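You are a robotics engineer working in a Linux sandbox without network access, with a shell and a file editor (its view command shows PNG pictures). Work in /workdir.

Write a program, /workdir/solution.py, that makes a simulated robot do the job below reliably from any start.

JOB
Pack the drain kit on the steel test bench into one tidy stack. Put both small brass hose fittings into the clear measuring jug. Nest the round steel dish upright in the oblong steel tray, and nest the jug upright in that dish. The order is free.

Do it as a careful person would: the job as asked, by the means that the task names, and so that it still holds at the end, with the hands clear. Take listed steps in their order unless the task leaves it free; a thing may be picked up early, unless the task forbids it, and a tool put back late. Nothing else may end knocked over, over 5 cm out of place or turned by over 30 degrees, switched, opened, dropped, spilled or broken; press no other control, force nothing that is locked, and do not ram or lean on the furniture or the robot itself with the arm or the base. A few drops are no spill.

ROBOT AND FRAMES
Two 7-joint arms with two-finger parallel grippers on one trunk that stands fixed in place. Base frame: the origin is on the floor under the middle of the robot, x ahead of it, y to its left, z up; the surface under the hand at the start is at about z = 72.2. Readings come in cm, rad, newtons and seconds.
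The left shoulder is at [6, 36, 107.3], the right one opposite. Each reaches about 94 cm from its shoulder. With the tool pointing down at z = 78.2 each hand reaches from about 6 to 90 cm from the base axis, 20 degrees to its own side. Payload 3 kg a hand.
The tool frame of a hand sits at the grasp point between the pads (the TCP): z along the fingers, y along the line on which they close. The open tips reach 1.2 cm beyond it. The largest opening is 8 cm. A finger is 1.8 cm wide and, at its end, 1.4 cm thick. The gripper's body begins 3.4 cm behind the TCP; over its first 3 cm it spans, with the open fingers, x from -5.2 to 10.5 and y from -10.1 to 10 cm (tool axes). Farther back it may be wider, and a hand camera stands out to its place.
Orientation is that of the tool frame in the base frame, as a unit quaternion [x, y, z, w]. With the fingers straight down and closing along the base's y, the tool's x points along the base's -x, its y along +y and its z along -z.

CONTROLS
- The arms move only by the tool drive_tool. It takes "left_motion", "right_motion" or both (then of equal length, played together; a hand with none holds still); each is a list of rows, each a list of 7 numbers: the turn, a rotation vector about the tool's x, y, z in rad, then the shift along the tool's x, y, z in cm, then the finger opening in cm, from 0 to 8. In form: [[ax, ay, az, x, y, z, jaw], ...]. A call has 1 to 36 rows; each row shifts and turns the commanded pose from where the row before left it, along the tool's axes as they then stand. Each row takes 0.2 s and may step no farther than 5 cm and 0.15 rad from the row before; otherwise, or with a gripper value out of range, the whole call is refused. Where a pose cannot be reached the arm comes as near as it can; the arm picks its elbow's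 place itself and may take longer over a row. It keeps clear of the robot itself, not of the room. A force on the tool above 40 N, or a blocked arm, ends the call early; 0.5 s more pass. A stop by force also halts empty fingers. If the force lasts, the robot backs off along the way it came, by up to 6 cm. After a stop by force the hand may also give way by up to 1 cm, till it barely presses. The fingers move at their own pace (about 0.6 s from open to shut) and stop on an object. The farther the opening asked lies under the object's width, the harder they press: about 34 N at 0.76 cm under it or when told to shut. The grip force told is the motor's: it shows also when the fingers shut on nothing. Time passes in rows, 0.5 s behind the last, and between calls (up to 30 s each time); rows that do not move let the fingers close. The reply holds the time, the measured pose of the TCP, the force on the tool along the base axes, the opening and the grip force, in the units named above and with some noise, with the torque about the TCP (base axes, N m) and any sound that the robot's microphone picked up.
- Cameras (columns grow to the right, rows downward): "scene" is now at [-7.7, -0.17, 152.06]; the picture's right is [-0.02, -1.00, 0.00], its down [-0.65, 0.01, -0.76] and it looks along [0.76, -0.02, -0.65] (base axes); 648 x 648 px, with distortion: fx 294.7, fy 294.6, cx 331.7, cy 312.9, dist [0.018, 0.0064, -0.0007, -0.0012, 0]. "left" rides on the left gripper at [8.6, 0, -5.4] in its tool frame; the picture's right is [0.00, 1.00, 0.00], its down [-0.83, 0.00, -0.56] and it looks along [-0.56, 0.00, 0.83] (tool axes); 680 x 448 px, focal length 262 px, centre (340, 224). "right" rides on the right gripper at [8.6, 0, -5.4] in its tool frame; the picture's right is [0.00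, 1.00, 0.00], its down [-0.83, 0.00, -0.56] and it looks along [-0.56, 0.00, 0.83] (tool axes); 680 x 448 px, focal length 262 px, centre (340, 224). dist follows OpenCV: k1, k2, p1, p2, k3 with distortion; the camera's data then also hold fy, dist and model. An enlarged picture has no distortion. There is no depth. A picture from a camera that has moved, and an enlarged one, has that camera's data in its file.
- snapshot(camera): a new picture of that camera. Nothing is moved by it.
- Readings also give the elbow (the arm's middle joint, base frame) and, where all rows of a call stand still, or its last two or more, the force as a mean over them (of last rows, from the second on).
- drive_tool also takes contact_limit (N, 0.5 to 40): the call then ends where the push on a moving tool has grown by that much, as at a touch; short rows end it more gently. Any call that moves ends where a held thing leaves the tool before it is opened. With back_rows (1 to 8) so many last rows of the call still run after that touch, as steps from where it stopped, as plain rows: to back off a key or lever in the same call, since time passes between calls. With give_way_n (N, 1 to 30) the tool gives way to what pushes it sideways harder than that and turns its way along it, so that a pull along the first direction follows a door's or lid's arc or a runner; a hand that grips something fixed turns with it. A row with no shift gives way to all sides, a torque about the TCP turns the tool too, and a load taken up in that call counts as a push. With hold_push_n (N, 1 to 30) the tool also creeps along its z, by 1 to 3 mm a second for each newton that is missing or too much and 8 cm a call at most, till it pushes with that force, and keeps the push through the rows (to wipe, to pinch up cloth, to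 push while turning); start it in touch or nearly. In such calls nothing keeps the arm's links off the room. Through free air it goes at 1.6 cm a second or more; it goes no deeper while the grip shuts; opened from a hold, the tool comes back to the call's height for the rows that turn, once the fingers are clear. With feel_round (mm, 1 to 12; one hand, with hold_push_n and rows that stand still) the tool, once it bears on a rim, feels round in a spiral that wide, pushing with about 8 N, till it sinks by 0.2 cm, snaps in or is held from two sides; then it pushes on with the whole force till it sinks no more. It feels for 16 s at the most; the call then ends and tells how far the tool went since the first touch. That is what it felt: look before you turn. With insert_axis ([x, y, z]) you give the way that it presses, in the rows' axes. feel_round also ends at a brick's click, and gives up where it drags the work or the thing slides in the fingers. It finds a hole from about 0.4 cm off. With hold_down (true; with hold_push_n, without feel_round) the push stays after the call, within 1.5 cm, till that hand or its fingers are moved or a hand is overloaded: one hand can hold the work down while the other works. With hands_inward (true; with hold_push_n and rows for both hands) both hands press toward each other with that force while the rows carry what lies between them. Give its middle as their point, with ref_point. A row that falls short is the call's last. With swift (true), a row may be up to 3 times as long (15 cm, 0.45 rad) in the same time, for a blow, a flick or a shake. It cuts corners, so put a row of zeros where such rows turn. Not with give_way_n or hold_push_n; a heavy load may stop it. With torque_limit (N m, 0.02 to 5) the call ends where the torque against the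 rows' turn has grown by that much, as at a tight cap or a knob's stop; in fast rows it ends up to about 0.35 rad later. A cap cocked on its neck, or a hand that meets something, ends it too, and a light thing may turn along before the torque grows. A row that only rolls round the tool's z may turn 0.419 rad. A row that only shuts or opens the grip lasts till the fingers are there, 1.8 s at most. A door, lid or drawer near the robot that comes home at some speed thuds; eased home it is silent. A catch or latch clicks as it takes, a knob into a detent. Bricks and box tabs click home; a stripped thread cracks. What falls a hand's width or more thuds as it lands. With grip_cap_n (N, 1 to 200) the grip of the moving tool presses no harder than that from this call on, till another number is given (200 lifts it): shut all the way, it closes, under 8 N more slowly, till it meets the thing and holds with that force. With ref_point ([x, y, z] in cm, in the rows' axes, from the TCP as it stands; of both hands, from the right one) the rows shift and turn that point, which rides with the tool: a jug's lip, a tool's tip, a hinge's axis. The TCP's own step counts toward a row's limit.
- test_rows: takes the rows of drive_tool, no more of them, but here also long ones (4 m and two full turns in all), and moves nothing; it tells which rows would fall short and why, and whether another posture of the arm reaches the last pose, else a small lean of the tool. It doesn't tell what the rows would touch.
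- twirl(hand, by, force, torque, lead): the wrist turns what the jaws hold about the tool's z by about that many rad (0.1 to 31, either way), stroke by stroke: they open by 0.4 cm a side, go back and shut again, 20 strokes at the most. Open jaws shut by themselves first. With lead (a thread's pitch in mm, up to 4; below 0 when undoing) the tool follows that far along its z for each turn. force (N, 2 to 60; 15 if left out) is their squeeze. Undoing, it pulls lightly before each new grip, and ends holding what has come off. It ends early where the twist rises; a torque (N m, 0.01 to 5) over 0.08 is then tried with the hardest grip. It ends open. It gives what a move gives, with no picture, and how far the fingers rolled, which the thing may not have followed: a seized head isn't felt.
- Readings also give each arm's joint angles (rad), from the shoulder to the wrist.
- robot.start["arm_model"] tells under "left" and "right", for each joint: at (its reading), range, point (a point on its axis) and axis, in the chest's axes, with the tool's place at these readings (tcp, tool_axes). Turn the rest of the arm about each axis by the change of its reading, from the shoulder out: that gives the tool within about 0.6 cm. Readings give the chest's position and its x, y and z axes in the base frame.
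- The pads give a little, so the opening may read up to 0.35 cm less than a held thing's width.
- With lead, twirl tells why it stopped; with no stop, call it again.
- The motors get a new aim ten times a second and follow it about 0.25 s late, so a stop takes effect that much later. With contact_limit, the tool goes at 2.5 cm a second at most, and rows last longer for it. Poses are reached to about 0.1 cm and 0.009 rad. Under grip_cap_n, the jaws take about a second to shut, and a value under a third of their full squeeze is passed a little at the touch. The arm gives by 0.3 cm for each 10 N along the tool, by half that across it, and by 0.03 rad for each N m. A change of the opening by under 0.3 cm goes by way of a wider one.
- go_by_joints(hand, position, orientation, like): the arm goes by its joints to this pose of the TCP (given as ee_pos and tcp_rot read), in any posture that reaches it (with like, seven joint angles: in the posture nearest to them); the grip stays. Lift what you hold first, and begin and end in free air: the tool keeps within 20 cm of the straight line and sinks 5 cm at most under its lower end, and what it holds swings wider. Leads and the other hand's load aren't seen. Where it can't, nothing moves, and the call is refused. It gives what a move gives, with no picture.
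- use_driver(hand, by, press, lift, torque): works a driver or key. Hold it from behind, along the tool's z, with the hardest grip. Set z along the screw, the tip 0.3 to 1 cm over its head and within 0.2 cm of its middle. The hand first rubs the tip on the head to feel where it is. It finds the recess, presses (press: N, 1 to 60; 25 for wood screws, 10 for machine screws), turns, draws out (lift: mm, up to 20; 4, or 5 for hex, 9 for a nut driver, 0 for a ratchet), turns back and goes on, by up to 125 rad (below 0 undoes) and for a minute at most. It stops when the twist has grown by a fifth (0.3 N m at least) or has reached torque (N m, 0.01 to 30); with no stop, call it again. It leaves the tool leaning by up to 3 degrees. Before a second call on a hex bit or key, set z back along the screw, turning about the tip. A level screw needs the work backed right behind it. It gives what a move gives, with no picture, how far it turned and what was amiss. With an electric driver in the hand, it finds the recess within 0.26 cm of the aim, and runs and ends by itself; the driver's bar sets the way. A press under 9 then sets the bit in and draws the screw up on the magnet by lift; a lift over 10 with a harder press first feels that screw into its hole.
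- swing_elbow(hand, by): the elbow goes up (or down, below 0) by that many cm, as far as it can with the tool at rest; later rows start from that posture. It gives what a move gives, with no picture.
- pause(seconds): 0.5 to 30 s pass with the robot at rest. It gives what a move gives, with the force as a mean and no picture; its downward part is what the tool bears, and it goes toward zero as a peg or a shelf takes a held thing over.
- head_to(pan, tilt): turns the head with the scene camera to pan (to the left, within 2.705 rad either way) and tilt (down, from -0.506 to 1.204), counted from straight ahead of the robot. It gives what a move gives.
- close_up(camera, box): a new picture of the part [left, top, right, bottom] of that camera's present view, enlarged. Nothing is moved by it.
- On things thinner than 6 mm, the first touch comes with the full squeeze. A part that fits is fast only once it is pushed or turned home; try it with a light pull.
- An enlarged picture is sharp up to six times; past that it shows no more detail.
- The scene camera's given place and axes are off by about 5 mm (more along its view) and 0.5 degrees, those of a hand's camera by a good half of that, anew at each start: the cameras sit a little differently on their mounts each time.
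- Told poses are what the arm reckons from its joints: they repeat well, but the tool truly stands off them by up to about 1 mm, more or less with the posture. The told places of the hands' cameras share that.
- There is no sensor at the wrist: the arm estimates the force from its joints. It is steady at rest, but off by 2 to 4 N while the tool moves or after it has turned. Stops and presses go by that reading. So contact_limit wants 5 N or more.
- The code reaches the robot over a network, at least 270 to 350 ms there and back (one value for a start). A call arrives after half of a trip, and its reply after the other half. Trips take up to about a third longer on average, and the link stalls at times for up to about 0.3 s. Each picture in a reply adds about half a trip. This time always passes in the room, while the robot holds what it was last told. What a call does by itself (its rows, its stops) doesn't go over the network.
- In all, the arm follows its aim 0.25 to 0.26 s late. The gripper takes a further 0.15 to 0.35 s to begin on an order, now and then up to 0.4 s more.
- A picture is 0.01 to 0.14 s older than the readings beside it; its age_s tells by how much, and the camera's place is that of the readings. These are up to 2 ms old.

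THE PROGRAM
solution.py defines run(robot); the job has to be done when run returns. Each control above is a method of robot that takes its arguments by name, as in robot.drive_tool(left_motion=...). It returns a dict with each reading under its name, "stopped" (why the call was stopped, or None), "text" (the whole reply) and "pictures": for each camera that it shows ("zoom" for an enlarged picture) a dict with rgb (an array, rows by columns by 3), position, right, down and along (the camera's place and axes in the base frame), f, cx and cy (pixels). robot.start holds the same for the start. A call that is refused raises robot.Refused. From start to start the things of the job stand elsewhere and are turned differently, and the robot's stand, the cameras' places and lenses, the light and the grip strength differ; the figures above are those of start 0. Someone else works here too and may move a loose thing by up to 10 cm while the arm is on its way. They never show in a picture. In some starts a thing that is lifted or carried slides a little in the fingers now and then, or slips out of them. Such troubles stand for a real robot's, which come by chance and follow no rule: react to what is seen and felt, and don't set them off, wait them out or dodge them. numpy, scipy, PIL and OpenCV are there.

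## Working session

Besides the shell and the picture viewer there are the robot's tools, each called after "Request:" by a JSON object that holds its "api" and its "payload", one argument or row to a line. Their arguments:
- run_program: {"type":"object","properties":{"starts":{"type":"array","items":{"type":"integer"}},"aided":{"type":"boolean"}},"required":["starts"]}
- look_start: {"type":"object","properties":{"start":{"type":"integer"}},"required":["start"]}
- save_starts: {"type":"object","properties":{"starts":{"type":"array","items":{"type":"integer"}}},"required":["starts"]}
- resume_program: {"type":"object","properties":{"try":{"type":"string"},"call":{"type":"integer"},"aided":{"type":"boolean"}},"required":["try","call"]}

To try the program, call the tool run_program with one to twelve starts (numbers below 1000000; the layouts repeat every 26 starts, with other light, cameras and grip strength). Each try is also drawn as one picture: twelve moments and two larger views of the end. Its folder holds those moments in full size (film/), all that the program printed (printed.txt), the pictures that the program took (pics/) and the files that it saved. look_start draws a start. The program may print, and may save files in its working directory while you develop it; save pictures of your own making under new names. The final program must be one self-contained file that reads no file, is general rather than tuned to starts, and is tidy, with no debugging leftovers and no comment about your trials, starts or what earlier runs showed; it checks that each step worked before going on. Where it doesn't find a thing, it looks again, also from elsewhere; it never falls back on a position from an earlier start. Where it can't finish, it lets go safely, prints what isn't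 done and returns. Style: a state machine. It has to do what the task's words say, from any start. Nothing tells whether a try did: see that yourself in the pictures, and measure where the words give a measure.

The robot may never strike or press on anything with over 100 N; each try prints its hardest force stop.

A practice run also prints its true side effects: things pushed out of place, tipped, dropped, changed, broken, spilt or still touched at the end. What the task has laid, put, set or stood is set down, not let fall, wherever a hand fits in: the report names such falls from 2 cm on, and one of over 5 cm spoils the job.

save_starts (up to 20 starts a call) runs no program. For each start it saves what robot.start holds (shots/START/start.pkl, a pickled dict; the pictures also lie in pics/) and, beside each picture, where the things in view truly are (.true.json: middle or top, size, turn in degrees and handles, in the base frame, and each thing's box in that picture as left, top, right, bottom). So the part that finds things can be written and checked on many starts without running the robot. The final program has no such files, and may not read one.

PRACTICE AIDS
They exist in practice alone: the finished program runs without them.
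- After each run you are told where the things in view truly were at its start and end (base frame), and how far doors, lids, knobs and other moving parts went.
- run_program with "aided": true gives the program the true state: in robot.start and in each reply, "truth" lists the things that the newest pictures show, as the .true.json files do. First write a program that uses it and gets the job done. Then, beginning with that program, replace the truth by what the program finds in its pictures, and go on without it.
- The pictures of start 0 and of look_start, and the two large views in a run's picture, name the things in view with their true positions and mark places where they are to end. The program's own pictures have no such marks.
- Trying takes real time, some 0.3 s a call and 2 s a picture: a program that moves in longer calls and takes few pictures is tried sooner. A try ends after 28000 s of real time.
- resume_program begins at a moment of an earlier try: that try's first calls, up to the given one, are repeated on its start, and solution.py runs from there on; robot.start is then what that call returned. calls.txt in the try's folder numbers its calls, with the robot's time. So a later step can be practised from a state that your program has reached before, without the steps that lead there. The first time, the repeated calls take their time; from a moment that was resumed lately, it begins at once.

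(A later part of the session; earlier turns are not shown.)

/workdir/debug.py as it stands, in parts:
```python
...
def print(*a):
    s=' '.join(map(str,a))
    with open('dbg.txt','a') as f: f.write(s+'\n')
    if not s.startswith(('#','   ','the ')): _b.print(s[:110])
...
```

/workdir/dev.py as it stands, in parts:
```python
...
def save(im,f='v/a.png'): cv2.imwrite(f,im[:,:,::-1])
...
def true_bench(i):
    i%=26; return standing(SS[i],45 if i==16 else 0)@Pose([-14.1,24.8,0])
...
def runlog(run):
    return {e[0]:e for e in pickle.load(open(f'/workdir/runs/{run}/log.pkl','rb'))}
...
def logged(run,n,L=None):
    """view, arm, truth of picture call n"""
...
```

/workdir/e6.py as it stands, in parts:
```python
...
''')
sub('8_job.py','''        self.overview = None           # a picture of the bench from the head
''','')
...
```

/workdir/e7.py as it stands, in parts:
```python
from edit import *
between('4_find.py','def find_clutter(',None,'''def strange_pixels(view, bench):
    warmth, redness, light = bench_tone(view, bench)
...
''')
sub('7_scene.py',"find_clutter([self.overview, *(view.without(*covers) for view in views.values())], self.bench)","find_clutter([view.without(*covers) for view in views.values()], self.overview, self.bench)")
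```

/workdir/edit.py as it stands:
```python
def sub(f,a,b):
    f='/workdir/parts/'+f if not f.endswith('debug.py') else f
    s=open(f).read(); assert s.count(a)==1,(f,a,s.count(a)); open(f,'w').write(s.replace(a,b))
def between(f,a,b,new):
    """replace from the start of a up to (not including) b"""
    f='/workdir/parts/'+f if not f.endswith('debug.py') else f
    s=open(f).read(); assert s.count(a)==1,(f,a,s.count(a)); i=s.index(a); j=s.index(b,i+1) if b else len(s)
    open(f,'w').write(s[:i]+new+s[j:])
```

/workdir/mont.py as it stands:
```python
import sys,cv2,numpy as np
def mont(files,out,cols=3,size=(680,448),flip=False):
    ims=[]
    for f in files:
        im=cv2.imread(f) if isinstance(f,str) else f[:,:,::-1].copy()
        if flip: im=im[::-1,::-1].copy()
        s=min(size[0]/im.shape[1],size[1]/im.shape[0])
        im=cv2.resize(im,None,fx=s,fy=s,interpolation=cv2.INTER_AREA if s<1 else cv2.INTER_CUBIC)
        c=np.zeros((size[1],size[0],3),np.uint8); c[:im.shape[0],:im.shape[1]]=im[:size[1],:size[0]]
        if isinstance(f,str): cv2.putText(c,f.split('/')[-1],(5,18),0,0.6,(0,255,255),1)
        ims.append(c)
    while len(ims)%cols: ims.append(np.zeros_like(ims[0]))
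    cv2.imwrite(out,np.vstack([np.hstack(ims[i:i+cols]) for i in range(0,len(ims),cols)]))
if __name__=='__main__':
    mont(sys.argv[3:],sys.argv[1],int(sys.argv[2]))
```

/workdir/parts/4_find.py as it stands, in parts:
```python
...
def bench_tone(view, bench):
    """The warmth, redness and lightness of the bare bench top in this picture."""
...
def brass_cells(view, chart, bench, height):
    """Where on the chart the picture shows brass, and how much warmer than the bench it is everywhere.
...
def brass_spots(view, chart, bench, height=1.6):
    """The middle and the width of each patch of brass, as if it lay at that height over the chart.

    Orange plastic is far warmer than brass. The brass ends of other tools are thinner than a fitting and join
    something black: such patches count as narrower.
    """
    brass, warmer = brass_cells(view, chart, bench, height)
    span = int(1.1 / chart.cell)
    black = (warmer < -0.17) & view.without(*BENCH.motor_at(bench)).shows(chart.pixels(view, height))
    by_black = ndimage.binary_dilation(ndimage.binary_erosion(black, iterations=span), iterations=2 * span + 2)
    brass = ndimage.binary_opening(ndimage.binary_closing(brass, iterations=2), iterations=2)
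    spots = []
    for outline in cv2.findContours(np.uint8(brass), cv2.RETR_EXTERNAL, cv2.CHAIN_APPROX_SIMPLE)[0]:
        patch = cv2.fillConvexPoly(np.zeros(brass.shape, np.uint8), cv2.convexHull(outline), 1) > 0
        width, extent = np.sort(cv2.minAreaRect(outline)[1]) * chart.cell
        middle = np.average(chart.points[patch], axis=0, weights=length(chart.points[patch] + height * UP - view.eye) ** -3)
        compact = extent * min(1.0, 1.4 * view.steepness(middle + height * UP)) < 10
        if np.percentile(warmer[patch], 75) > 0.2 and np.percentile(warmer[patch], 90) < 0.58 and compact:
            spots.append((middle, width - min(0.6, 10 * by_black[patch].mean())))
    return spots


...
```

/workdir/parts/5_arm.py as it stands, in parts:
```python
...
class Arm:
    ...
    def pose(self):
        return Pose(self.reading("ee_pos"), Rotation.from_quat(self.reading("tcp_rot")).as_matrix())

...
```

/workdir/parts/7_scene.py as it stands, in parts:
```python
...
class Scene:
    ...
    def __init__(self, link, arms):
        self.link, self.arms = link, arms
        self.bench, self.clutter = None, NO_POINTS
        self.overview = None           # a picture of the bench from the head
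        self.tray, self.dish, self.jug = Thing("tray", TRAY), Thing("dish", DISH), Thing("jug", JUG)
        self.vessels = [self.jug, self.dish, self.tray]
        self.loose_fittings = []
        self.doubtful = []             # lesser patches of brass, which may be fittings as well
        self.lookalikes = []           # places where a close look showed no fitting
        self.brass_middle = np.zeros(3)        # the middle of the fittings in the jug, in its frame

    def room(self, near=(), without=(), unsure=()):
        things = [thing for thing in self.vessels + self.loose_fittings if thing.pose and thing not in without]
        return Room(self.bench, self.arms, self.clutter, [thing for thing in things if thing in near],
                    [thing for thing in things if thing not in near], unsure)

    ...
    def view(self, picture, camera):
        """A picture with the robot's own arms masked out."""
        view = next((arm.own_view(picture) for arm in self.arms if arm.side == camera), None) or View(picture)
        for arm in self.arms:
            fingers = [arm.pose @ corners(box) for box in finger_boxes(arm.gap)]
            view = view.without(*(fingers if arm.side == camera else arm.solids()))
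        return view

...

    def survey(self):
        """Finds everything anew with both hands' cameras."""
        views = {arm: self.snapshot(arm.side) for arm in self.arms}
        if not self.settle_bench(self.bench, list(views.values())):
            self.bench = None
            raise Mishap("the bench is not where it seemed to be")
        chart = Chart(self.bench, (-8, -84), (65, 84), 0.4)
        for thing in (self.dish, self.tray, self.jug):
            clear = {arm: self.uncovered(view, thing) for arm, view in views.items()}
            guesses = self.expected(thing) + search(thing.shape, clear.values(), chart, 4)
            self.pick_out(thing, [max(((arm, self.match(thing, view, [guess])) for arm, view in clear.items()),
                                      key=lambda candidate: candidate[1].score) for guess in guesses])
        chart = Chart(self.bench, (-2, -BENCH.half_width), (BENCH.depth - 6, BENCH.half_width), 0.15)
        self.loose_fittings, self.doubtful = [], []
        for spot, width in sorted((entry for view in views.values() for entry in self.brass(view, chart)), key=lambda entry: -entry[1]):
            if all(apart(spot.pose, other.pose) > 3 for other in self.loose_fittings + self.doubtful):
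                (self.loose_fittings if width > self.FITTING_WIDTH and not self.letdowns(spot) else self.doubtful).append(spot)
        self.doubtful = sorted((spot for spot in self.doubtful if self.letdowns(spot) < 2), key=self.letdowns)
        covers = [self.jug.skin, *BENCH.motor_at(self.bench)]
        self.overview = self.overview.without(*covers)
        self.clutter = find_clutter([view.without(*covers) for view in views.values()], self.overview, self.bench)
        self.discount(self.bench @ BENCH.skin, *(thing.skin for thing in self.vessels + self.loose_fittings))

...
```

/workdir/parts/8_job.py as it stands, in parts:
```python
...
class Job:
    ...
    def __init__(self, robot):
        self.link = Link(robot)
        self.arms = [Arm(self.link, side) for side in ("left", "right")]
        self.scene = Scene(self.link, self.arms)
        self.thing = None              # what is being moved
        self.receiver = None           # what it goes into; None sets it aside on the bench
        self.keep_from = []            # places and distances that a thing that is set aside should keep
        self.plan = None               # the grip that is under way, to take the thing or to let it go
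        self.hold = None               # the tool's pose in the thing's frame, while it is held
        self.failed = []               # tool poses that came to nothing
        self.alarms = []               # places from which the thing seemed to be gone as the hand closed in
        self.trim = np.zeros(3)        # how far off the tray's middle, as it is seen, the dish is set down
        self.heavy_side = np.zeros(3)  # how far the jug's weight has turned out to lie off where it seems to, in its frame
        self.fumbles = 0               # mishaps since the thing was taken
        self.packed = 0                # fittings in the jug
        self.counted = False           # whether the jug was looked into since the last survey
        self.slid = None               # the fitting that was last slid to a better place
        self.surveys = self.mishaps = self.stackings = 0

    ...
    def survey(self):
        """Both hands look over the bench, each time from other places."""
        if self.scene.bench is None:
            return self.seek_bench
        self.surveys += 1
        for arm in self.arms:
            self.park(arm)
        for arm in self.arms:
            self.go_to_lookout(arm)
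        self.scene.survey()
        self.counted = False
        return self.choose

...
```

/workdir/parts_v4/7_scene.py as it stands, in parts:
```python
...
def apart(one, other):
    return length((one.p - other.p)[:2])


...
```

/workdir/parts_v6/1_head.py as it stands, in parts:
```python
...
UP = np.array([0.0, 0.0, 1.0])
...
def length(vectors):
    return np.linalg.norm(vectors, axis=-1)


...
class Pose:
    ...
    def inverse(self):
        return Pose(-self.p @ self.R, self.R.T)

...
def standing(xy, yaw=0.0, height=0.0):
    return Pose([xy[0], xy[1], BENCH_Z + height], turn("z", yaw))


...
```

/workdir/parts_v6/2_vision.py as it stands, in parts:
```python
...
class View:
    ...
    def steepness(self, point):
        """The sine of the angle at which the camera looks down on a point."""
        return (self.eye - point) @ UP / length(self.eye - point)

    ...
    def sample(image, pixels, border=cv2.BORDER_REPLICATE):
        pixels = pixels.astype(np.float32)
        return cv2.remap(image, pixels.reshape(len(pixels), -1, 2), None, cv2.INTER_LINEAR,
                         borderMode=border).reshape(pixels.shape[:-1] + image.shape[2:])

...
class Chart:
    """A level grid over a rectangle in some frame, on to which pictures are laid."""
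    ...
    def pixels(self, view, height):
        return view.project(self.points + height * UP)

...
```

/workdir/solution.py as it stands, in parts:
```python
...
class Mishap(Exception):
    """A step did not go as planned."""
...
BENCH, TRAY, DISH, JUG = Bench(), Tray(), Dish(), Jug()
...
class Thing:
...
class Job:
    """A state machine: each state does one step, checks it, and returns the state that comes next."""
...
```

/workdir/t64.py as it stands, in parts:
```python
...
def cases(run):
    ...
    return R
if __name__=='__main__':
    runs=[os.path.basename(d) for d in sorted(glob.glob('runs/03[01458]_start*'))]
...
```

View /workdir/v/a.png

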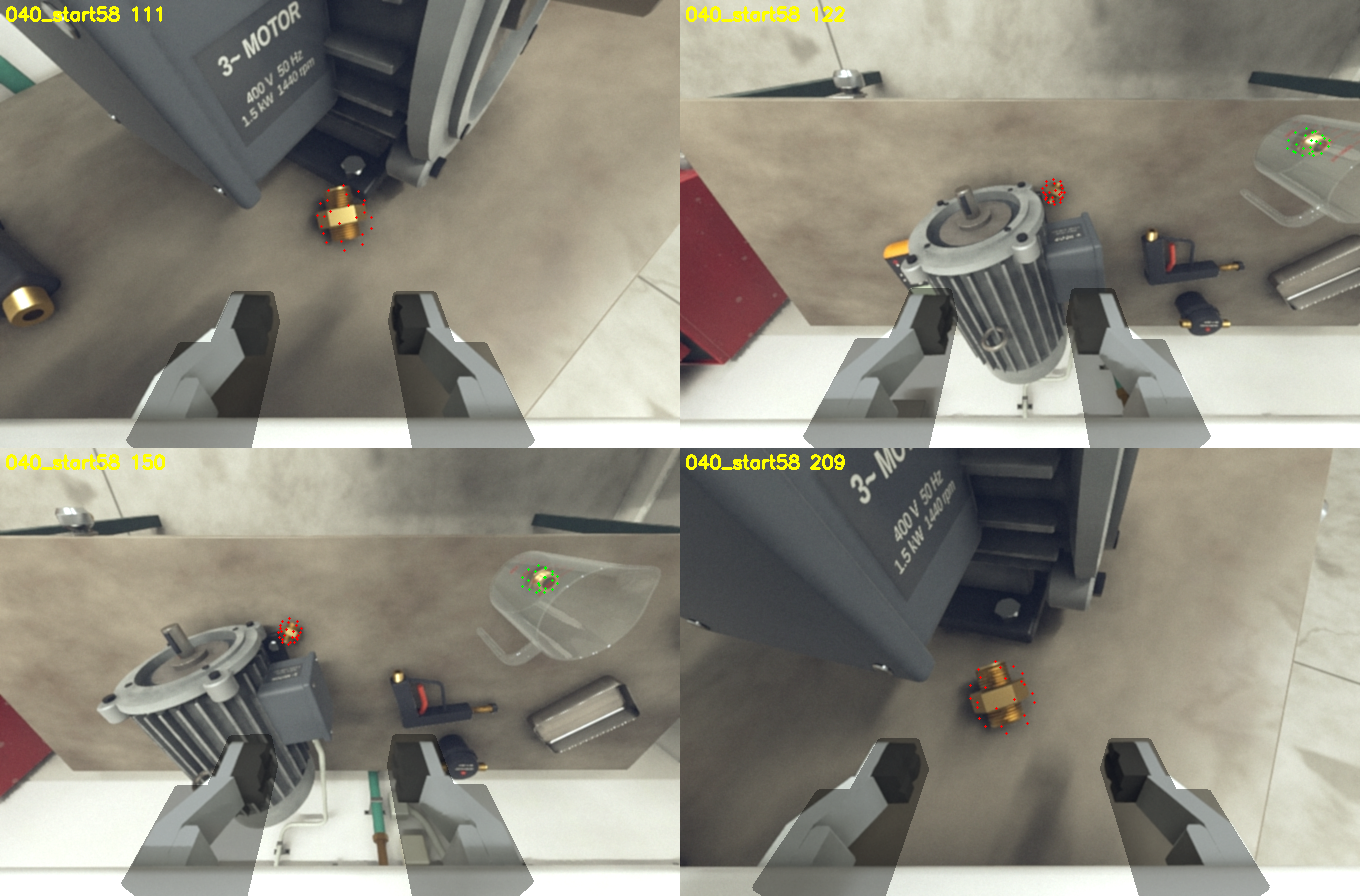

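```bash
cd /workdir; grep -v "elbow\|confirm dish\|confirm tray\|bench sh\|touch True" runs/040_start58/dbg.txt | sed -n 201,240p | cut -c1-170 | grep -v "in jug\|confirm jug"
```

```text
#380 t1015 choose 
#380 t1015 choose 
the right hand takes the fitting to the jug
#380 t1015 approach right cost 47.9 [ 60.41 -45.23  75.1 ] lean 60 yaw 140 jaw 5.2 j5 -2.3
   #390 fitting U sh 0.29 seen 1.00 [ 61.56 -46.14] nipple err [0.26 0.16] dyaw 5 tilt 61
#390 t1044 choose gap 5.18 F [-0.3  0.3  1.5] at [ 55.18 -40.71  79.13]
the right hand takes the fitting to the jug
#390 t1044 approach right cost 63.2 [ 60.85 -45.3   75.33] lean 61 yaw 130 jaw 5.2 j5 -2.4
   #395 fitting U sh 0.31 seen 1.01 [ 61.55 -46.24] nipple err [0.25 0.06] dyaw 5 tilt 61
#395 t1062 close_in gap 5.18 F [-0.9  0.2  2.1] at [ 55.2  -41.2   79.22]
   #398 fitting U sh 0.36 seen 1.00 [ 61.83 -46.07] nipple err [0.53 0.23] dyaw 3 tilt 61
#398 t1071 grasp right cost 65.0 [ 61.13 -45.23  75.33] lean 61 yaw 130 jaw 5.2 j5 -2.4
#400 t1078 slide_out gap 3.33 F [-0.7  1.1  2. ] at [ 61.21 -45.27  75.33]
#402 t1088 set_down right cost 7.3 [ 55.57 -31.29  75.33] lean 61 yaw 130 jaw 4.2 j5 -1.6
#413 t1105 release gap 3.33 F [-0.2  0.7  2.2] at [ 55.67 -31.35  75.35]
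   #417 fitting U sh 0.36 seen 0.99 [ 56.03 -31.83] nipple err [-0.07  0.47] dyaw 9 tilt 90
#417 t1110 choose gap 4.22 F [-0.8  1.1  0.2] at [ 42.2  -21.51  84.4 ]
the right hand takes the fitting to the jug
#417 t1110 approach right cost 0.0 [ 56.03 -31.83  74.  ] lean 0 yaw -36 jaw 5.2 j5 0.0
   #421 fitting U sh 0.32 seen 1.01 [ 56.18 -32.1 ] nipple err [0.08 0.2 ] dyaw 9 tilt 90
#421 t1121 close_in gap 5.22 F [0.  4.3 6.1] at [ 55.99 -31.86  88.36]
   #422 MOVED brass hose nipple [56.1, -32.3, 73.7] -> [54.1, -40.2, 73.7] tilt 90
   #424 fitting U sh 0.36 seen 1.01 [ 53.98 -40.37] nipple err [-0.12 -0.17] dyaw 7 tilt 90
#425 t1134 approach right cost 0.0 [ 56.18 -32.1   74.  ] lean 0 yaw -36 jaw 5.2 j5 0.0
   #429 fitting U sh 0.34 seen 1.01 [ 54.1  -40.16] nipple err [-0.    0.04] dyaw 7 tilt 90
#429 t1136 approach right cost 0.0 [ 54.1  -40.16  74.  ] lean 0 yaw -36 jaw 5.2 j5 0.0
   #433 fitting U sh 0.34 seen 1.00 [ 54.17 -39.95] nipple err [0.07 0.25] dyaw 7 tilt 90
#433 t1141 close_in gap 5.22 F [ 0.1  2.3 -0.7] at [ 54.07 -40.26  88.04]
   #436 fitting U sh 0.33 seen 1.00 [ 54.22 -40.06] nipple err [0.12 0.14] dyaw 7 tilt 90
#436 t1149 grasp right cost 0.0 [ 54.22 -40.06  74.  ] lean 0 yaw -36 jaw 5.2 j5 0.0
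#438 t1156 lift gap 3.49 F [-0.6  0.2 -0.6] at [ 54.19 -40.03  74.  ]
#439 t1158 carry right cost 0.0 [54.22 -7.98 84.3 ] lean 0 yaw -52 jaw 4.2 j5 0.0
#442 t1165 drop_in right cost 0.0 [54.39 -8.11 84.3 ] lean 0 yaw -51 jaw 4.2 j5 0.0
#446 t1174 choose gap 4.29 F [ 1.1 -0.6  0.1] at [54.4  -7.99 98.3 ]
the left hand takes the dish to the tray
#446 t1174 approach left cost 0.3 [61.22 25.22 75.3 ] lean 13 yaw 30 jaw 3.0 j5 -0.2
#457 t1198 close_in gap 3.01 F [-0.1  0.7  1.3] at [62.81 22.51 88.9 ]
```

```bash
cd /workdir; cat t64.py | head -40; cat > t70.py <<'E'
from dev import *
run='040_start58'; bench=true_bench(58); L=runlog(run); ims=[]
for n in (111,122,150,209,217,188):
    if n not in L: print(n,'none'); continue
    v,arm,th=logged(run,n,L); c=np.array(th['brass hose nipple']['centre'])
    ch=Chart(standing(c),(-15,-15),(15,15),0.12)
    print(n,[(np.round(p[:2]-c[:2],1).tolist(),round(w,2)) for p,w in brass_spots(v,ch,bench)],'steep',round(v.steepness(c),2),bench_tone(v,bench))
    b,warm=brass_cells(v,ch,bench,1.6); im=np.clip(v.sample(v.rgb,ch.pixels(v,1.6))*1.5,0,255).astype(np.uint8); im2=im.copy(); im2[b]=(0,255,0)
    if b[100:150,100:150].any(): print('   warm pct',np.percentile(warm[100:150,100:150][b[100:150,100:150]],(50,75,90)))
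    ims.append(cv2.resize(np.vstack([im[75:175,75:175],im2[75:175,75:175]]),None,fx=2.5,fy=2.5))
save(np.hstack(ims))
E
python t70.py
```

```text
# regression set: hand-camera snapshots with truth
from dev import *
import os,re
from multiprocessing import Pool
def cases(run):
    L=runlog(run); D=open(f'runs/{run}/dbg.txt').read().split('\n'); out=[]
    close=[int(re.match(r'\s+#(\d+) fitting',l).group(1)) for l in D if re.match(r'\s+#(\d+) fitting',l)]
    surv=[int(re.match(r'\s+#(\d+) bench',l).group(1)) for l in D if re.match(r'\s+#(\d+) bench',l)]
    for n in close:
        k=max(c for c in L if c<=n and L[c][1]=='snapshot'); out.append((k,'close'))
    for n in surv:
        out+=[(k,'survey') for k in(n-1,n) if k in L and L[k][1]=='snapshot']
    return L,out
def one(run):
    try: L,cs=cases(run)
    except Exception as e: return []
    b=true_bench(int(run.split('start')[1])); R=[]
    for n,kind in cs:
        try: v,arm,th=logged(run,n,L)
        except Exception as e: continue
        if arm is None: continue
        F=[t for k,t in th.items() if k.startswith('brass') and 70<t['centre'][2]<78]
        jug=np.array(th['jug']['top']) if 'jug' in th else np.zeros(3)
        F=[t for t in F if length((t['centre']-jug)[:2])>5.5]
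        if kind=='close':
            if not F: continue
            t=min(F,key=lambda t:length(t['centre']-arm.pose.p))
            if length(t['centre']-arm.pose.p)>25: continue
            F=[t]; ch=Chart(standing(t['centre']),(-15,-15),(15,15),0.12)
        else: ch=Chart(b,(-2,-76),(51,76),0.15)
        try: sp=[s for s in brass_spots(v,ch,b) if length((s[0]-jug)[:2])>7]
        except Mishap: sp=[]
        allF=[t for k,t in th.items() if k.startswith('brass')]
        for t in F:
            if not v.shows(v.project(np.array([t['centre']])))[0]: continue
            near=[s for s in sp if length((s[0]-t['centre'])[:2])<3]; s=max(near,key=lambda s:s[1],default=(np.zeros(3),0))
            R.append((run,n,kind,t['name'][11:],t['tilt'],s[1],length((s[0]-t['centre'])[:2]),v.steepness(np.array(t['centre']))))
        for s in sp:
            if s[1]>1.4 and all(length((s[0]-t['centre'])[:2])>4 for t in allF): R.append((run,n,kind,'false',0,s[1],*(b.inverse()@s[0])[:2]))
    return R
111 [] steep 0.88 [  0.18   0.05 109.77]
   warm pct [0.36 0.42 0.61]
122 [([-0.0, 0.2], np.float64(2.94))] steep 0.88 [  0.19   0.06 106.9 ]
   warm pct [0.31 0.35 0.41]
150 [([0.1, 0.1], np.float64(3.0))] steep 0.89 [  0.19   0.06 100.37]
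   warm pct [0.35 0.4  0.48]
209 [] steep 0.92 [  0.18   0.05 112.1 ]
   warm pct [0.35 0.39 0.61]
217 [] steep 0.92 [  0.18   0.05 111.22]
   warm pct [0.36 0.4  0.63]
188 [([0.0, 0.1], np.float64(3.19))] steep 0.88 [ 0.16  0.05 84.99]
   warm pct [0.36 0.42 0.52]
```

View /workdir/v/a.png

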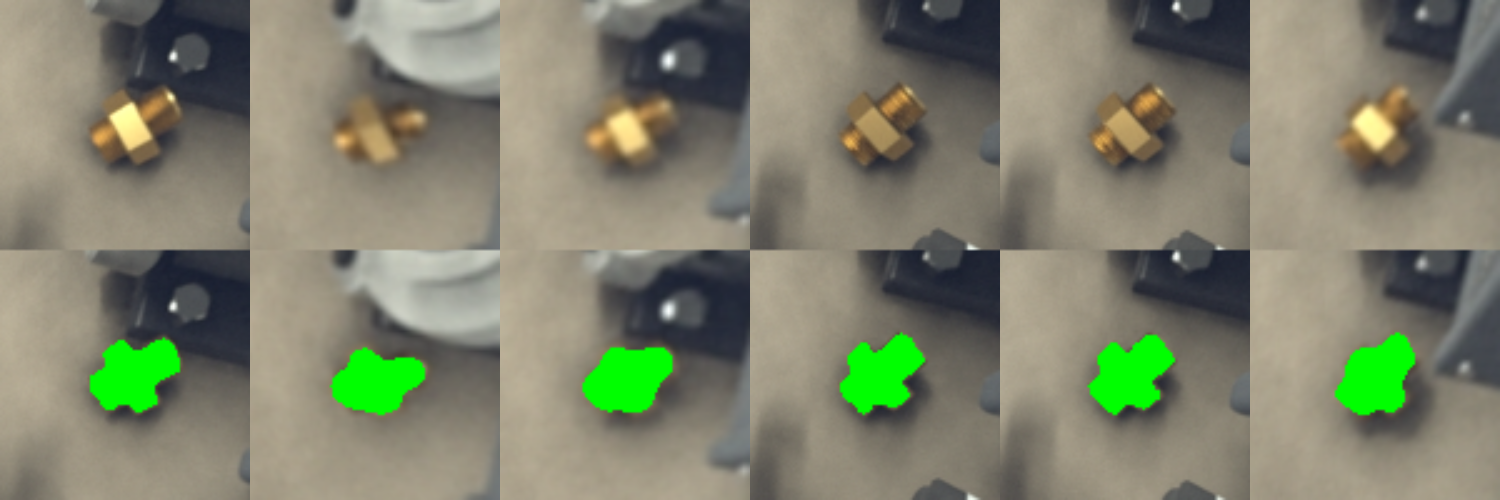

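```bash
cd /workdir; sed -n 40,70p t64.py; cat > t71.py <<'E'
from t64 import *
def patches(view,chart,bench,height=1.6):
    brass, warmer = brass_cells(view, chart, bench, height)
    red=view.sample(view.redness,chart.pixels(view,height))-bench_tone(view,bench)[1]
    brass = ndimage.binary_opening(ndimage.binary_closing(brass, iterations=2), iterations=2)
    for outline in cv2.findContours(np.uint8(brass), cv2.RETR_EXTERNAL, cv2.CHAIN_APPROX_SIMPLE)[0]:
        patch = cv2.fillConvexPoly(np.zeros(brass.shape, np.uint8), cv2.convexHull(outline), 1) > 0
        width, extent = np.sort(cv2.minAreaRect(outline)[1]) * chart.cell
        middle = chart.points[patch].mean(axis=0)
        if width>1.4 and np.percentile(warmer[patch],75)>0.2 and extent*min(1.0, 1.4 * view.steepness(middle + height * UP))<10:
            yield middle,width,extent,np.percentile(warmer[patch],(50,75,90)),np.percentile(warmer[patch&brass],(25,50,75))
def two(run):
    try: L,cs=cases(run)
    except Exception: return []
    b=true_bench(int(run.split('start')[1])); R=[]
    for n,kind in cs:
        try: v,arm,th=logged(run,n,L)
        except Exception: continue
        if arm is None: continue
        ch=Chart(standing(arm.pose.p),(-20,-20),(20,20),0.12) if kind=='close' else Chart(b,(-2,-76),(51,76),0.15)
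        F=[t for k,t in th.items() if k.startswith('brass')]
        try:
          for m,w,e,pc,pb in patches(v,ch,b):
            t=min(F,key=lambda t:length((m-t['centre'])[:2]),default=None); q=b.inverse()@m
            lab=('lying' if 20<t['tilt']<160 else 'fit') if t and length((m-t['centre'])[:2])<3 else 'right' if q[1]<-30 else 'other'
            R.append((run,n,kind,lab,w,e,pc,pb,q[:2]))
        except Mishap: pass
    return R
if __name__=='__main__':
    runs=sorted(r.split('/')[1] for r in glob.glob('runs/0[34][01459]_start*/log.pkl') if not r.startswith('runs/030'))
    with Pool(2) as p: R=sum(p.map(two,runs),[])
    pickle.dump(R,open('warm.pkl','wb'))
    for lab in('fit','lying','right','other'):
        S=[r for r in R if r[3]==lab]; A=np.array([[r[4],r[5],*r[6],*r[7]] for r in S]); print(lab,len(S)); print(np.percentile(A,(0,1,10,50,90,99,100),axis=0))
E
timeout 560 python t71.py
```

```text
    return R
if __name__=='__main__':
    runs=[os.path.basename(d) for d in sorted(glob.glob('runs/03[01458]_start*'))]
    with Pool(4) as p: R=sum(p.map(one,runs),[])
    pickle.dump(R,open(sys.argv[1],'wb'))
    for kind in('close','survey'):
        for name,f in(('upright',lambda r:r[3]!='false' and r[4]<5),('tumbled',lambda r:r[3]!='false' and r[4]>=5),('false',lambda r:r[3]=='false')):
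            X=[r for r in R if r[2]==kind and f(r)]; w=np.array([r[5] for r in X]); e=np.array([r[6] for r in X if r[5]>0])
            if len(X): print(kind,name,len(X),'width pct',np.percentile(w,(0,2,10,50,90,98,100)),'>2.4:',(w>2.4).sum(),'<1.4:',(w<1.4).sum(),'' if name=='false' else f'err {np.percentile(e,(50,90,99))}')
fit 791
[[ 1.42  1.59  0.16  0.2   0.23  0.05  0.18  0.21]
 [ 1.77  2.23  0.17  0.21  0.24  0.15  0.18  0.22]
 [ 2.68  3.09  0.21  0.25  0.29  0.18  0.22  0.26]
 [ 3.24  4.02  0.27  0.33  0.37  0.22  0.29  0.34]
 [ 3.56  5.64  0.32  0.38  0.41  0.28  0.35  0.39]
 [ 3.82  8.54  0.35  0.41  0.44  0.3   0.38  0.41]
 [ 4.32 13.83  0.36  0.45  0.5   0.33  0.41  0.45]]
lying 64
[[1.64 1.8  0.19 0.23 0.25 0.17 0.2  0.23]
 [1.64 2.27 0.19 0.23 0.25 0.17 0.2  0.23]
 [2.55 3.19 0.22 0.29 0.33 0.18 0.24 0.3 ]
 [3.18 4.05 0.3  0.35 0.41 0.24 0.31 0.36]
 [3.73 5.22 0.35 0.41 0.55 0.3  0.36 0.41]
 [4.16 6.63 0.37 0.43 0.6  0.32 0.38 0.44]
 [4.19 6.65 0.37 0.46 0.6  0.32 0.38 0.47]]
right 37
[[ 2.4   5.52  0.64  0.77  0.81  0.39  0.65  0.77]
 [ 2.4   6.24  0.64  0.8   0.85  0.39  0.66  0.81]
 [ 3.95  7.54  0.66  0.87  1.    0.4   0.68  0.88]
 [ 4.08  7.78  0.72  0.94  1.04  0.43  0.73  0.94]
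 [ 4.2   8.18  0.73  0.95  1.07  0.46  0.75  0.95]
 [ 5.03  9.71  0.87  0.99  1.07  0.75  0.88  0.99]
 [ 5.16 10.44  0.89  1.01  1.07  0.77  0.89  1.01]]
other 711
[[ 1.4   1.53  0.17  0.21  0.22  0.15  0.17  0.21]
 [ 1.47  1.8   0.19  0.22  0.25  0.16  0.19  0.23]
 [ 1.65  2.25  0.22  0.26  0.29  0.18  0.22  0.26]
 [ 1.95  3.35  0.26  0.32  0.35  0.21  0.27  0.32]
 [ 2.25  4.15  0.32  0.38  0.42  0.24  0.33  0.39]
 [ 3.78 15.36  0.38  0.45  0.52  0.3   0.39  0.45]
 [ 5.01 21.89  0.47  0.54  0.64  0.36  0.48  0.54]]
```

```bash
cd /workdir; python - <<'E'
from edit import *
sub('4_find.py','if np.percentile(warmer[patch], 75) > 0.2 and np.percentile(warmer[patch], 90) < 0.58 and compact:','if 0.2 < np.percentile(warmer[patch], 75) < 0.6 and compact:')
between('7_scene.py','        chart = Chart(self.bench, (-2, -BENCH.half_width)','        covers = [self.jug.skin','''        self.sort_brass(views.values())
''')
sub('7_scene.py','''    def survey(self):''','''    def sort_brass(self, views):
        """Tells the plain fittings on the bench from the doubtful patches."""
        chart = Chart(self.bench, (-2, -BENCH.half_width), (BENCH.depth - 6, BENCH.half_width), 0.15)
        self.loose_fittings, self.doubtful = [], []
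        for spot, width in sorted((entry for view in views for entry in self.brass(view, chart)), key=lambda entry: -entry[1]):
            wide, letdowns = width > self.FITTING_WIDTH, self.letdowns(spot)
            if (wide or letdowns < 2) and all(apart(spot.pose, other.pose) > 3 for other in self.loose_fittings + self.doubtful):
                (self.loose_fittings if wide and not letdowns else self.doubtful).append(spot)
        self.doubtful.sort(key=self.letdowns)

    def survey(self):''')
between('7_scene.py','        self.overview = None ','    def room(','''        self.overview = None             # a picture of the bench from the head
        self.tray, self.dish, self.jug = Thing("tray", TRAY), Thing("dish", DISH), Thing("jug", JUG)
        self.vessels = [self.jug, self.dish, self.tray]
        self.loose_fittings = []
        self.doubtful = []               # lesser patches of brass, which may be fittings as well
        self.lookalikes = []             # places where a close look showed no fitting
        self.brass_middle = np.zeros(3)  # the middle of the fittings in the jug, in its frame

''')
E
./build.sh; cat >> solution.py <<'E'

_fl=Job.first_look
def first_look(self):
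    _fl(self); return self.seek_bench
Job.first_look=first_look
_sd=Job.set_down
_ca=Job.carry
def carry(self):
    r=_ca(self)
    if self.thing is self.scene.jug and self.receiver:
        self.mishaps=99; raise Mishap('forced give-up')
    return r
Job.carry=carry
E
tail -45 parts/7_scene.py
```

```text
1896 solution.py
    def look_into_jug(self, arm):
        """Tells how many fittings show on the jug's floor, and notes where they lie."""
        chart = Chart(Pose(self.jug.pose.p), (-6, -6), (6, 6), 0.1)
        brass = brass_cells(self.snapshot(arm.side), chart, self.bench, 2.0)[0] & (length(chart.points - self.jug.pose.p) < 6)
        brass = ndimage.binary_fill_holes(ndimage.binary_opening(brass, iterations=2))
        count = int(np.digitize(brass.sum() * chart.cell ** 2, (3, 12.5)))
        if count:
            self.brass_middle = self.jug.pose.levelled().inverse() @ chart.points[brass].mean(axis=0)
        return count

    def sort_brass(self, views):
        """Tells the plain fittings on the bench from the doubtful patches."""
        chart = Chart(self.bench, (-2, -BENCH.half_width), (BENCH.depth - 6, BENCH.half_width), 0.15)
        self.loose_fittings, self.doubtful = [], []
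        for spot, width in sorted((entry for view in views for entry in self.brass(view, chart)), key=lambda entry: -entry[1]):
            wide, letdowns = width > self.FITTING_WIDTH, self.letdowns(spot)
            if (wide or letdowns < 2) and all(apart(spot.pose, other.pose) > 3 for other in self.loose_fittings + self.doubtful):
                (self.loose_fittings if wide and not letdowns else self.doubtful).append(spot)
        self.doubtful.sort(key=self.letdowns)

    def survey(self):
        """Finds everything anew with both hands' cameras."""
        views = {arm: self.snapshot(arm.side) for arm in self.arms}
        if not self.settle_bench(self.bench, list(views.values())):
            self.bench = None
            raise Mishap("the bench is not where it seemed to be")
        chart = Chart(self.bench, (-8, -84), (65, 84), 0.4)
        for thing in (self.dish, self.tray, self.jug):
            clear = {arm: self.uncovered(view, thing) for arm, view in views.items()}
            guesses = self.expected(thing) + search(thing.shape, clear.values(), chart, 4)
            self.pick_out(thing, [max(((arm, self.match(thing, view, [guess])) for arm, view in clear.items()),
                                      key=lambda candidate: candidate[1].score) for guess in guesses])
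        self.sort_brass(views.values())
        covers = [self.jug.skin, *BENCH.motor_at(self.bench)]
        self.overview = self.overview.without(*covers)
        self.clutter = find_clutter([view.without(*covers) for view in views.values()], self.overview, self.bench)
        self.discount(self.bench @ BENCH.skin, *(thing.skin for thing in self.vessels + self.loose_fittings))

    def discount(self, *skins):
        """What shows on or over a known thing is no clutter."""
        self.clutter = self.clutter[KDTree(np.vstack(skins)[:, :2]).query(self.clutter[:, :2])[0] > 2]

    def take_up_doubtful(self):
        self.loose_fittings.append(self.doubtful.pop(0))
        self.discount(self.loose_fittings[-1].skin)
```

Request:
{"api": "run_program", "payload": {
  "starts": [70,71],
  "aided": true
}}

```text
start 70: the program ran to its end; ended at 316 s after 132 calls; force stops 0; side effects: none; picture: runs/041_start70/film.png
truly, at the start (base frame, cm): brass hose nipple middle [59.5, -37.4, 73.9], turned -137.0 degrees; jug top [62.0, -8.5, 72.6], turned -90.0 degrees; brass hose union middle [61.1, 6.9, 73.7], turned 85.0 degrees; steel parts dish middle [64.2, 20.8, 74.3], turned -178.0 degrees; drip tray top [85.7, 25.6, 72.6], turned -64.0 degrees; measuring jug middle [62.0, -10.0, 79.4], turned -90.0 degrees; parts dish top [64.2, 20.8, 73.6], turned -178.0 degrees
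truly, at the end (base frame, cm): brass hose nipple middle [85.8, 27.4, 77.8], turned 93.0 degrees; jug top [85.7, 25.5, 76.3], turned -88.0 degrees; brass hose union middle [86.4, 23.7, 77.7], turned 101.0 degrees; steel parts dish middle [85.8, 25.6, 76.6], turned 82.0 degrees; drip tray top [85.7, 25.6, 72.6], turned -64.0 degrees; measuring jug middle [85.8, 24.0, 83.1], turned -88.0 degrees; parts dish top [85.8, 25.6, 75.9], turned 82.0 degrees
truly, parts that move: motor shaft turns from 0 (shut) to 360 (open) degrees: 0 at the start, 0 to 0 on the way, 0 at the end; drive isolator turns from 0 (shut) to 90 (open) degrees: 0 at the start, 0 to 0 on the way, 0 at the end
lift: the right arm stopped: stopped in row 9 (right hand): the held thing left the tool; the commanded pose i
carry: forced give-up
Not done: the jug into the dish

start 71: the program ran to its end; ended at 305 s after 131 calls; force stops 0; side effects: none; picture: runs/041_start71/film.png
truly, at the start (base frame, cm): brass hose nipple middle [55.0, -48.3, 73.9], turned -117.0 degrees; jug top [61.5, -7.1, 72.6], turned -173.0 degrees; brass hose union middle [62.4, 11.7, 73.7], turned 3.0 degrees; steel parts dish middle [58.9, 32.5, 74.3], turned 107.0 degrees; drip tray top [84.4, 20.0, 72.6], turned 42.0 degrees; measuring jug middle [60.0, -7.3, 79.4], turned -173.0 degrees; parts dish top [58.9, 32.5, 73.6], turned 107.0 degrees; drive isolator middle [103.6, -11.1, 120.9], turned to 0.0 degrees (shut 0.0, open 90.0)
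truly, at the end (base frame, cm): brass hose nipple middle [87.6, 19.6, 78.0], turned -66.0 degrees; jug top [85.1, 19.9, 76.4], turned 147.0 degrees; brass hose union middle [84.0, 21.3, 77.8], turned -37.0 degrees; steel parts dish middle [84.5, 20.1, 76.6], turned -42.0 degrees; drip tray top [84.4, 20.0, 72.6], turned 42.0 degrees; measuring jug middle [83.6, 20.8, 83.1], turned 147.0 degrees; parts dish top [84.6, 20.1, 75.9], turned -42.0 degrees
truly, parts that move: drive isolator turns from 0 (shut) to 90 (open) degrees: 0 at the start, 0 to 0 on the way, 0 at the end; motor shaft turns from 0 (shut) to 360 (open) degrees: 0 at the start, 0 to 0 on the way, 0 at the end
lift: the right arm stopped: stopped in row 7 (right hand): the held thing left the tool; the commanded pose i
carry: forced give-up
Not done: the jug into the dish
```

```bash
cd /workdir; python - <<'E'
from edit import *
sub('8_job.py','''        if self.scene.bench is None:
            return self.seek_bench
        self.surveys += 1
''','''        self.plan = None
        if self.scene.bench is None:
            return self.seek_bench
        self.surveys += 1
''')
E
./build.sh final; python - <<'E'
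import re,ast,collections
s=open('/workdir/solution.py').read(); t=ast.parse(s)
words=collections.Counter(re.findall(r'[A-Za-z_]\w*',s))
names=set()
for n in ast.walk(t):
    if isinstance(n,(ast.FunctionDef,ast.ClassDef)): names.add(n.name)
    elif isinstance(n,ast.Name) and isinstance(n.ctx,ast.Store): names.add(n.id)
    elif isinstance(n,ast.Attribute) and isinstance(n.ctx,ast.Store): names.add(n.attr)
    elif isinstance(n,ast.arg): names.add(n.arg)
    elif isinstance(n,ast.alias): names.add(n.asname or n.name)
print('once:',sorted(n for n in names if words[n]<2))
for f in ast.walk(t):
    if isinstance(f,ast.FunctionDef):
        st={n.id for n in ast.walk(f) if isinstance(n,ast.Name) and isinstance(n.ctx,ast.Store)}|{a.arg for a in f.args.args}
        ld={n.id for n in ast.walk(f) if isinstance(n,ast.Name) and isinstance(n.ctx,ast.Load)}
        if st-ld-{'_','self'}: print('unused in',f.name,st-ld-{'_','self'})
L=s.split('\n'); print(len(L),[(k,sum(len(l)>k for l in L)) for k in(120,125,130)])
for i,l in enumerate(L):
    if len(l)>126: print(i+1,len(l),l.strip()[:60])
E
grep -n "open(\|pickle\|truth\|debug\|trial\|TODO" solution.py
```

```text
1794 solution.py
once: ['__matmul__']
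unused in edges {'eye'}
1795 [(120, 42), (125, 18), (130, 2)]
275 134 """Grips round a small thing, best from straight above; in t
409 128 return length(edges[:, :2] + sight[:, :2] * (self.height - e
612 128 return (plain | ndimage.binary_dilation(core, iterations=int
699 127 pull = np.linalg.solve(effect @ effect.transpose(0, 2, 1) + 
806 127 stopped = self.link.call("drive_tool", **{f"{self.side}_moti
999 130 """Clear ways to a place straight above the goal, where the 
1261 127 for spot, width in sorted((entry for view in views for entry
1263 129 if (wide or letdowns < 2) and all(apart(spot.pose, other.pos
1670 127 """A fitting that is held aslant would tumble off the bench 
1682 127 clear = self.scene.room(without=[self.thing]).drawn_back(arm
1751 127 """With the thing still held, tries once more and then sets 
1787 133 left = [what for what, done in (("both fittings into the jug
```

```bash
cd /workdir; cp solution.py pre_wrap.py; awk 'length>120{print FILENAME":"FNR":"$0}' parts/*.py | sed 's/^parts\///'
```

```text
3_shapes.py:40:    """Grips round a small thing, best from straight above; in tight corners the hand leans, rolls, goes off centre or stops short."""
3_shapes.py:47:                          3.5 * (lean != 0) + min((lean / 35) ** 2, 2.0) + abs(roll) / 10 + abs(aside) / 2 + 2 * short ** 2))
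3_shapes.py:119:        outline = np.array([[0, -1, 0], [1, -1, 0], [1, 1, 0], [0, 1, 0], [0, -1, 0]]) * [self.depth, self.half_width, 0]
3_shapes.py:132:        back, wall_boxes, side = [[58, -80, 0], [58, 99, 30]], [[50, -80, 30], [50, 99, 70]], [[-40, 99, 0], [58, 99, 70]]
3_shapes.py:139:        body = self.motor @ np.vstack([lattice(range(6, 28, 3), range(-6, 7, 3), [3]), lattice((9, 12, 15), (9, 12), [3])])
3_shapes.py:174:        return length(edges[:, :2] + sight[:, :2] * (self.height - edges[:, 2:3]) / np.maximum(sight[:, 2:], 0.1)) - self.radius
3_shapes.py:180:        return np.vstack([rim, floor[self.past_rim(floor, eye) < -0.6], flank[facing & (self.past_rim(flank, eye) > 0.3)]])
3_shapes.py:209:        flanks = [segment(*((self.foot_radius + flare * z) * toward(heading(eye) + off) + z * UP for z in (0.8, 11.5)), 0.5)
4_find.py:118:    points = bench @ lattice(np.arange(2, BENCH.depth, 1.5), np.arange(2 - BENCH.half_width, BENCH.half_width, 1.5), [0])
4_find.py:139:    return (plain | ndimage.binary_dilation(core, iterations=int(0.7 / chart.cell), mask=possible)) & view.shows(pixels), warmer
4_find.py:157:        middle = np.average(chart.points[patch], axis=0, weights=length(chart.points[patch] + height * UP - view.eye) ** -3)
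4_find.py:172:    """Points on the other things that lie about: those that look black, gaudy or brassy from every side that shows them.
5_arm.py:34:        """Rows of joint angles, each one step nearer to its pose by about the change wished for; and what they missed by."""
5_arm.py:39:        pull = np.linalg.solve(effect @ effect.transpose(0, 2, 1) + 10 * np.eye(6), miss[..., None] - effect @ wish[..., None])
5_arm.py:132:        """The part of the hand camera's present picture that holds these points, or None if too little of them shows."""
5_arm.py:146:        stopped = self.link.call("drive_tool", **{f"{self.side}_motion": np.array(rows, float).tolist()}, **options)["stopped"]
5_arm.py:151:        """Poses that lead from the present one straight from waypoint to waypoint, at most step cm and turn rad apart."""
6_room.py:51:        solid, self.vague = np.vstack([bench @ BENCH.skin, clutter[~tall], *(thing.skin for thing in others)]), clutter[tall]
6_room.py:92:        grips = sorted((grip for grip in grips if length(grip.tool.p - arm.chain.shoulder) < 96), key=lambda grip: grip.cost)
6_room.py:114:        """The short ways along which the hand gets with its load just over the bench, each with a cost; the easiest first."""
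6_room.py:129:        """Of a load on a way: it counts the more the higher it is, the nearer the edge, and where it is over other things."""
6_room.py:134:        """Clear ways to a place straight above the goal, where the joints are near the given angles; the lowest and safest first.
6_room.py:173:        spots = self.bench @ lattice(np.arange(max(6, radius), 35, 2.5), np.arange(-40, BENCH.half_width - 10, 2.5), [0])
7_scene.py:30:        return [thing] + [vessel for vessel in self.vessels if vessel is not thing and apart(vessel.pose, thing.pose) < 5]
7_scene.py:105:                for pose in search(thing.shape, [view], Chart(standing(thing.pose.p, 0, height), -half, half, 0.3), 3, 0.4)]
7_scene.py:147:        changes = np.vstack([lattice([0], (0, -2, 2, -6, 6, -12, 12), (0, 0.7, 1.4)), lattice((-2, 2, -5, 5), [0], [0])])
7_scene.py:149:        best = max((fit(thing.shape, arm.pose @ held.inverse(), [view], IN_HAND, CLOSE, held.p) for held in holds), key=merit)
7_scene.py:172:        return [(Thing("fitting", UNION, self.resting(place)), width) for place, width in brass_spots(view, chart, self.bench)
7_scene.py:211:        brass = brass_cells(self.snapshot(arm.side), chart, self.bench, 2.0)[0] & (length(chart.points - self.jug.pose.p) < 6)
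7_scene.py:222:        for spot, width in sorted((entry for view in views for entry in self.brass(view, chart)), key=lambda entry: -entry[1]):
7_scene.py:224:            if (wide or letdowns < 2) and all(apart(spot.pose, other.pose) > 3 for other in self.loose_fittings + self.doubtful):
8_job.py:24:        self.heavy_side = np.zeros(3)  # how far the jug's weight has turned out to lie off where it seems to, in its frame
8_job.py:65:        return bool(thing.pose and receiver.pose and thing.pose.tilt < lean and apart(thing.pose, receiver.pose) < off_centre
8_job.py:83:        """The dish rocks on the tray's long walls: the jug goes where its weight bears between them. Also gives a cost."""
8_job.py:137:            regrips = [Grip(end @ self.hold.inverse() @ spun(side) @ above.tool, above.jaw, 0) for side in range(0, 360, 60)]
8_job.py:203:        """Takes on the easiest of some things, or first what makes that easier; gives None if no hand can get at them."""
8_job.py:379:        """A fitting that is held aslant would tumble off the bench if it fell: it goes to where it can be taken from above."""
8_job.py:391:        clear = self.scene.room(without=[self.thing]).drawn_back(arm.pose, 4) if self.has_fitting else arm.pose.shifted(4 * UP)
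8_job.py:402:        arm.glide(room.route(arm, self.plan.tool, self.plan.angles, pace=1.8, load=self.load, upright=upright), step=2.0)
8_job.py:460:        """With the thing still held, tries once more and then sets it aside; else frees the hand and looks everything over."""
8_job.py:496:        left = [what for what, done in (("both fittings into the jug", self.packed == 2), ("the dish into the tray", self.dish_done),
8_job.py:498:        left += [f"the {thing.name} upright" for thing in self.scene.vessels if thing.pose and thing.pose.tilt > self.UPRIGHT]
```

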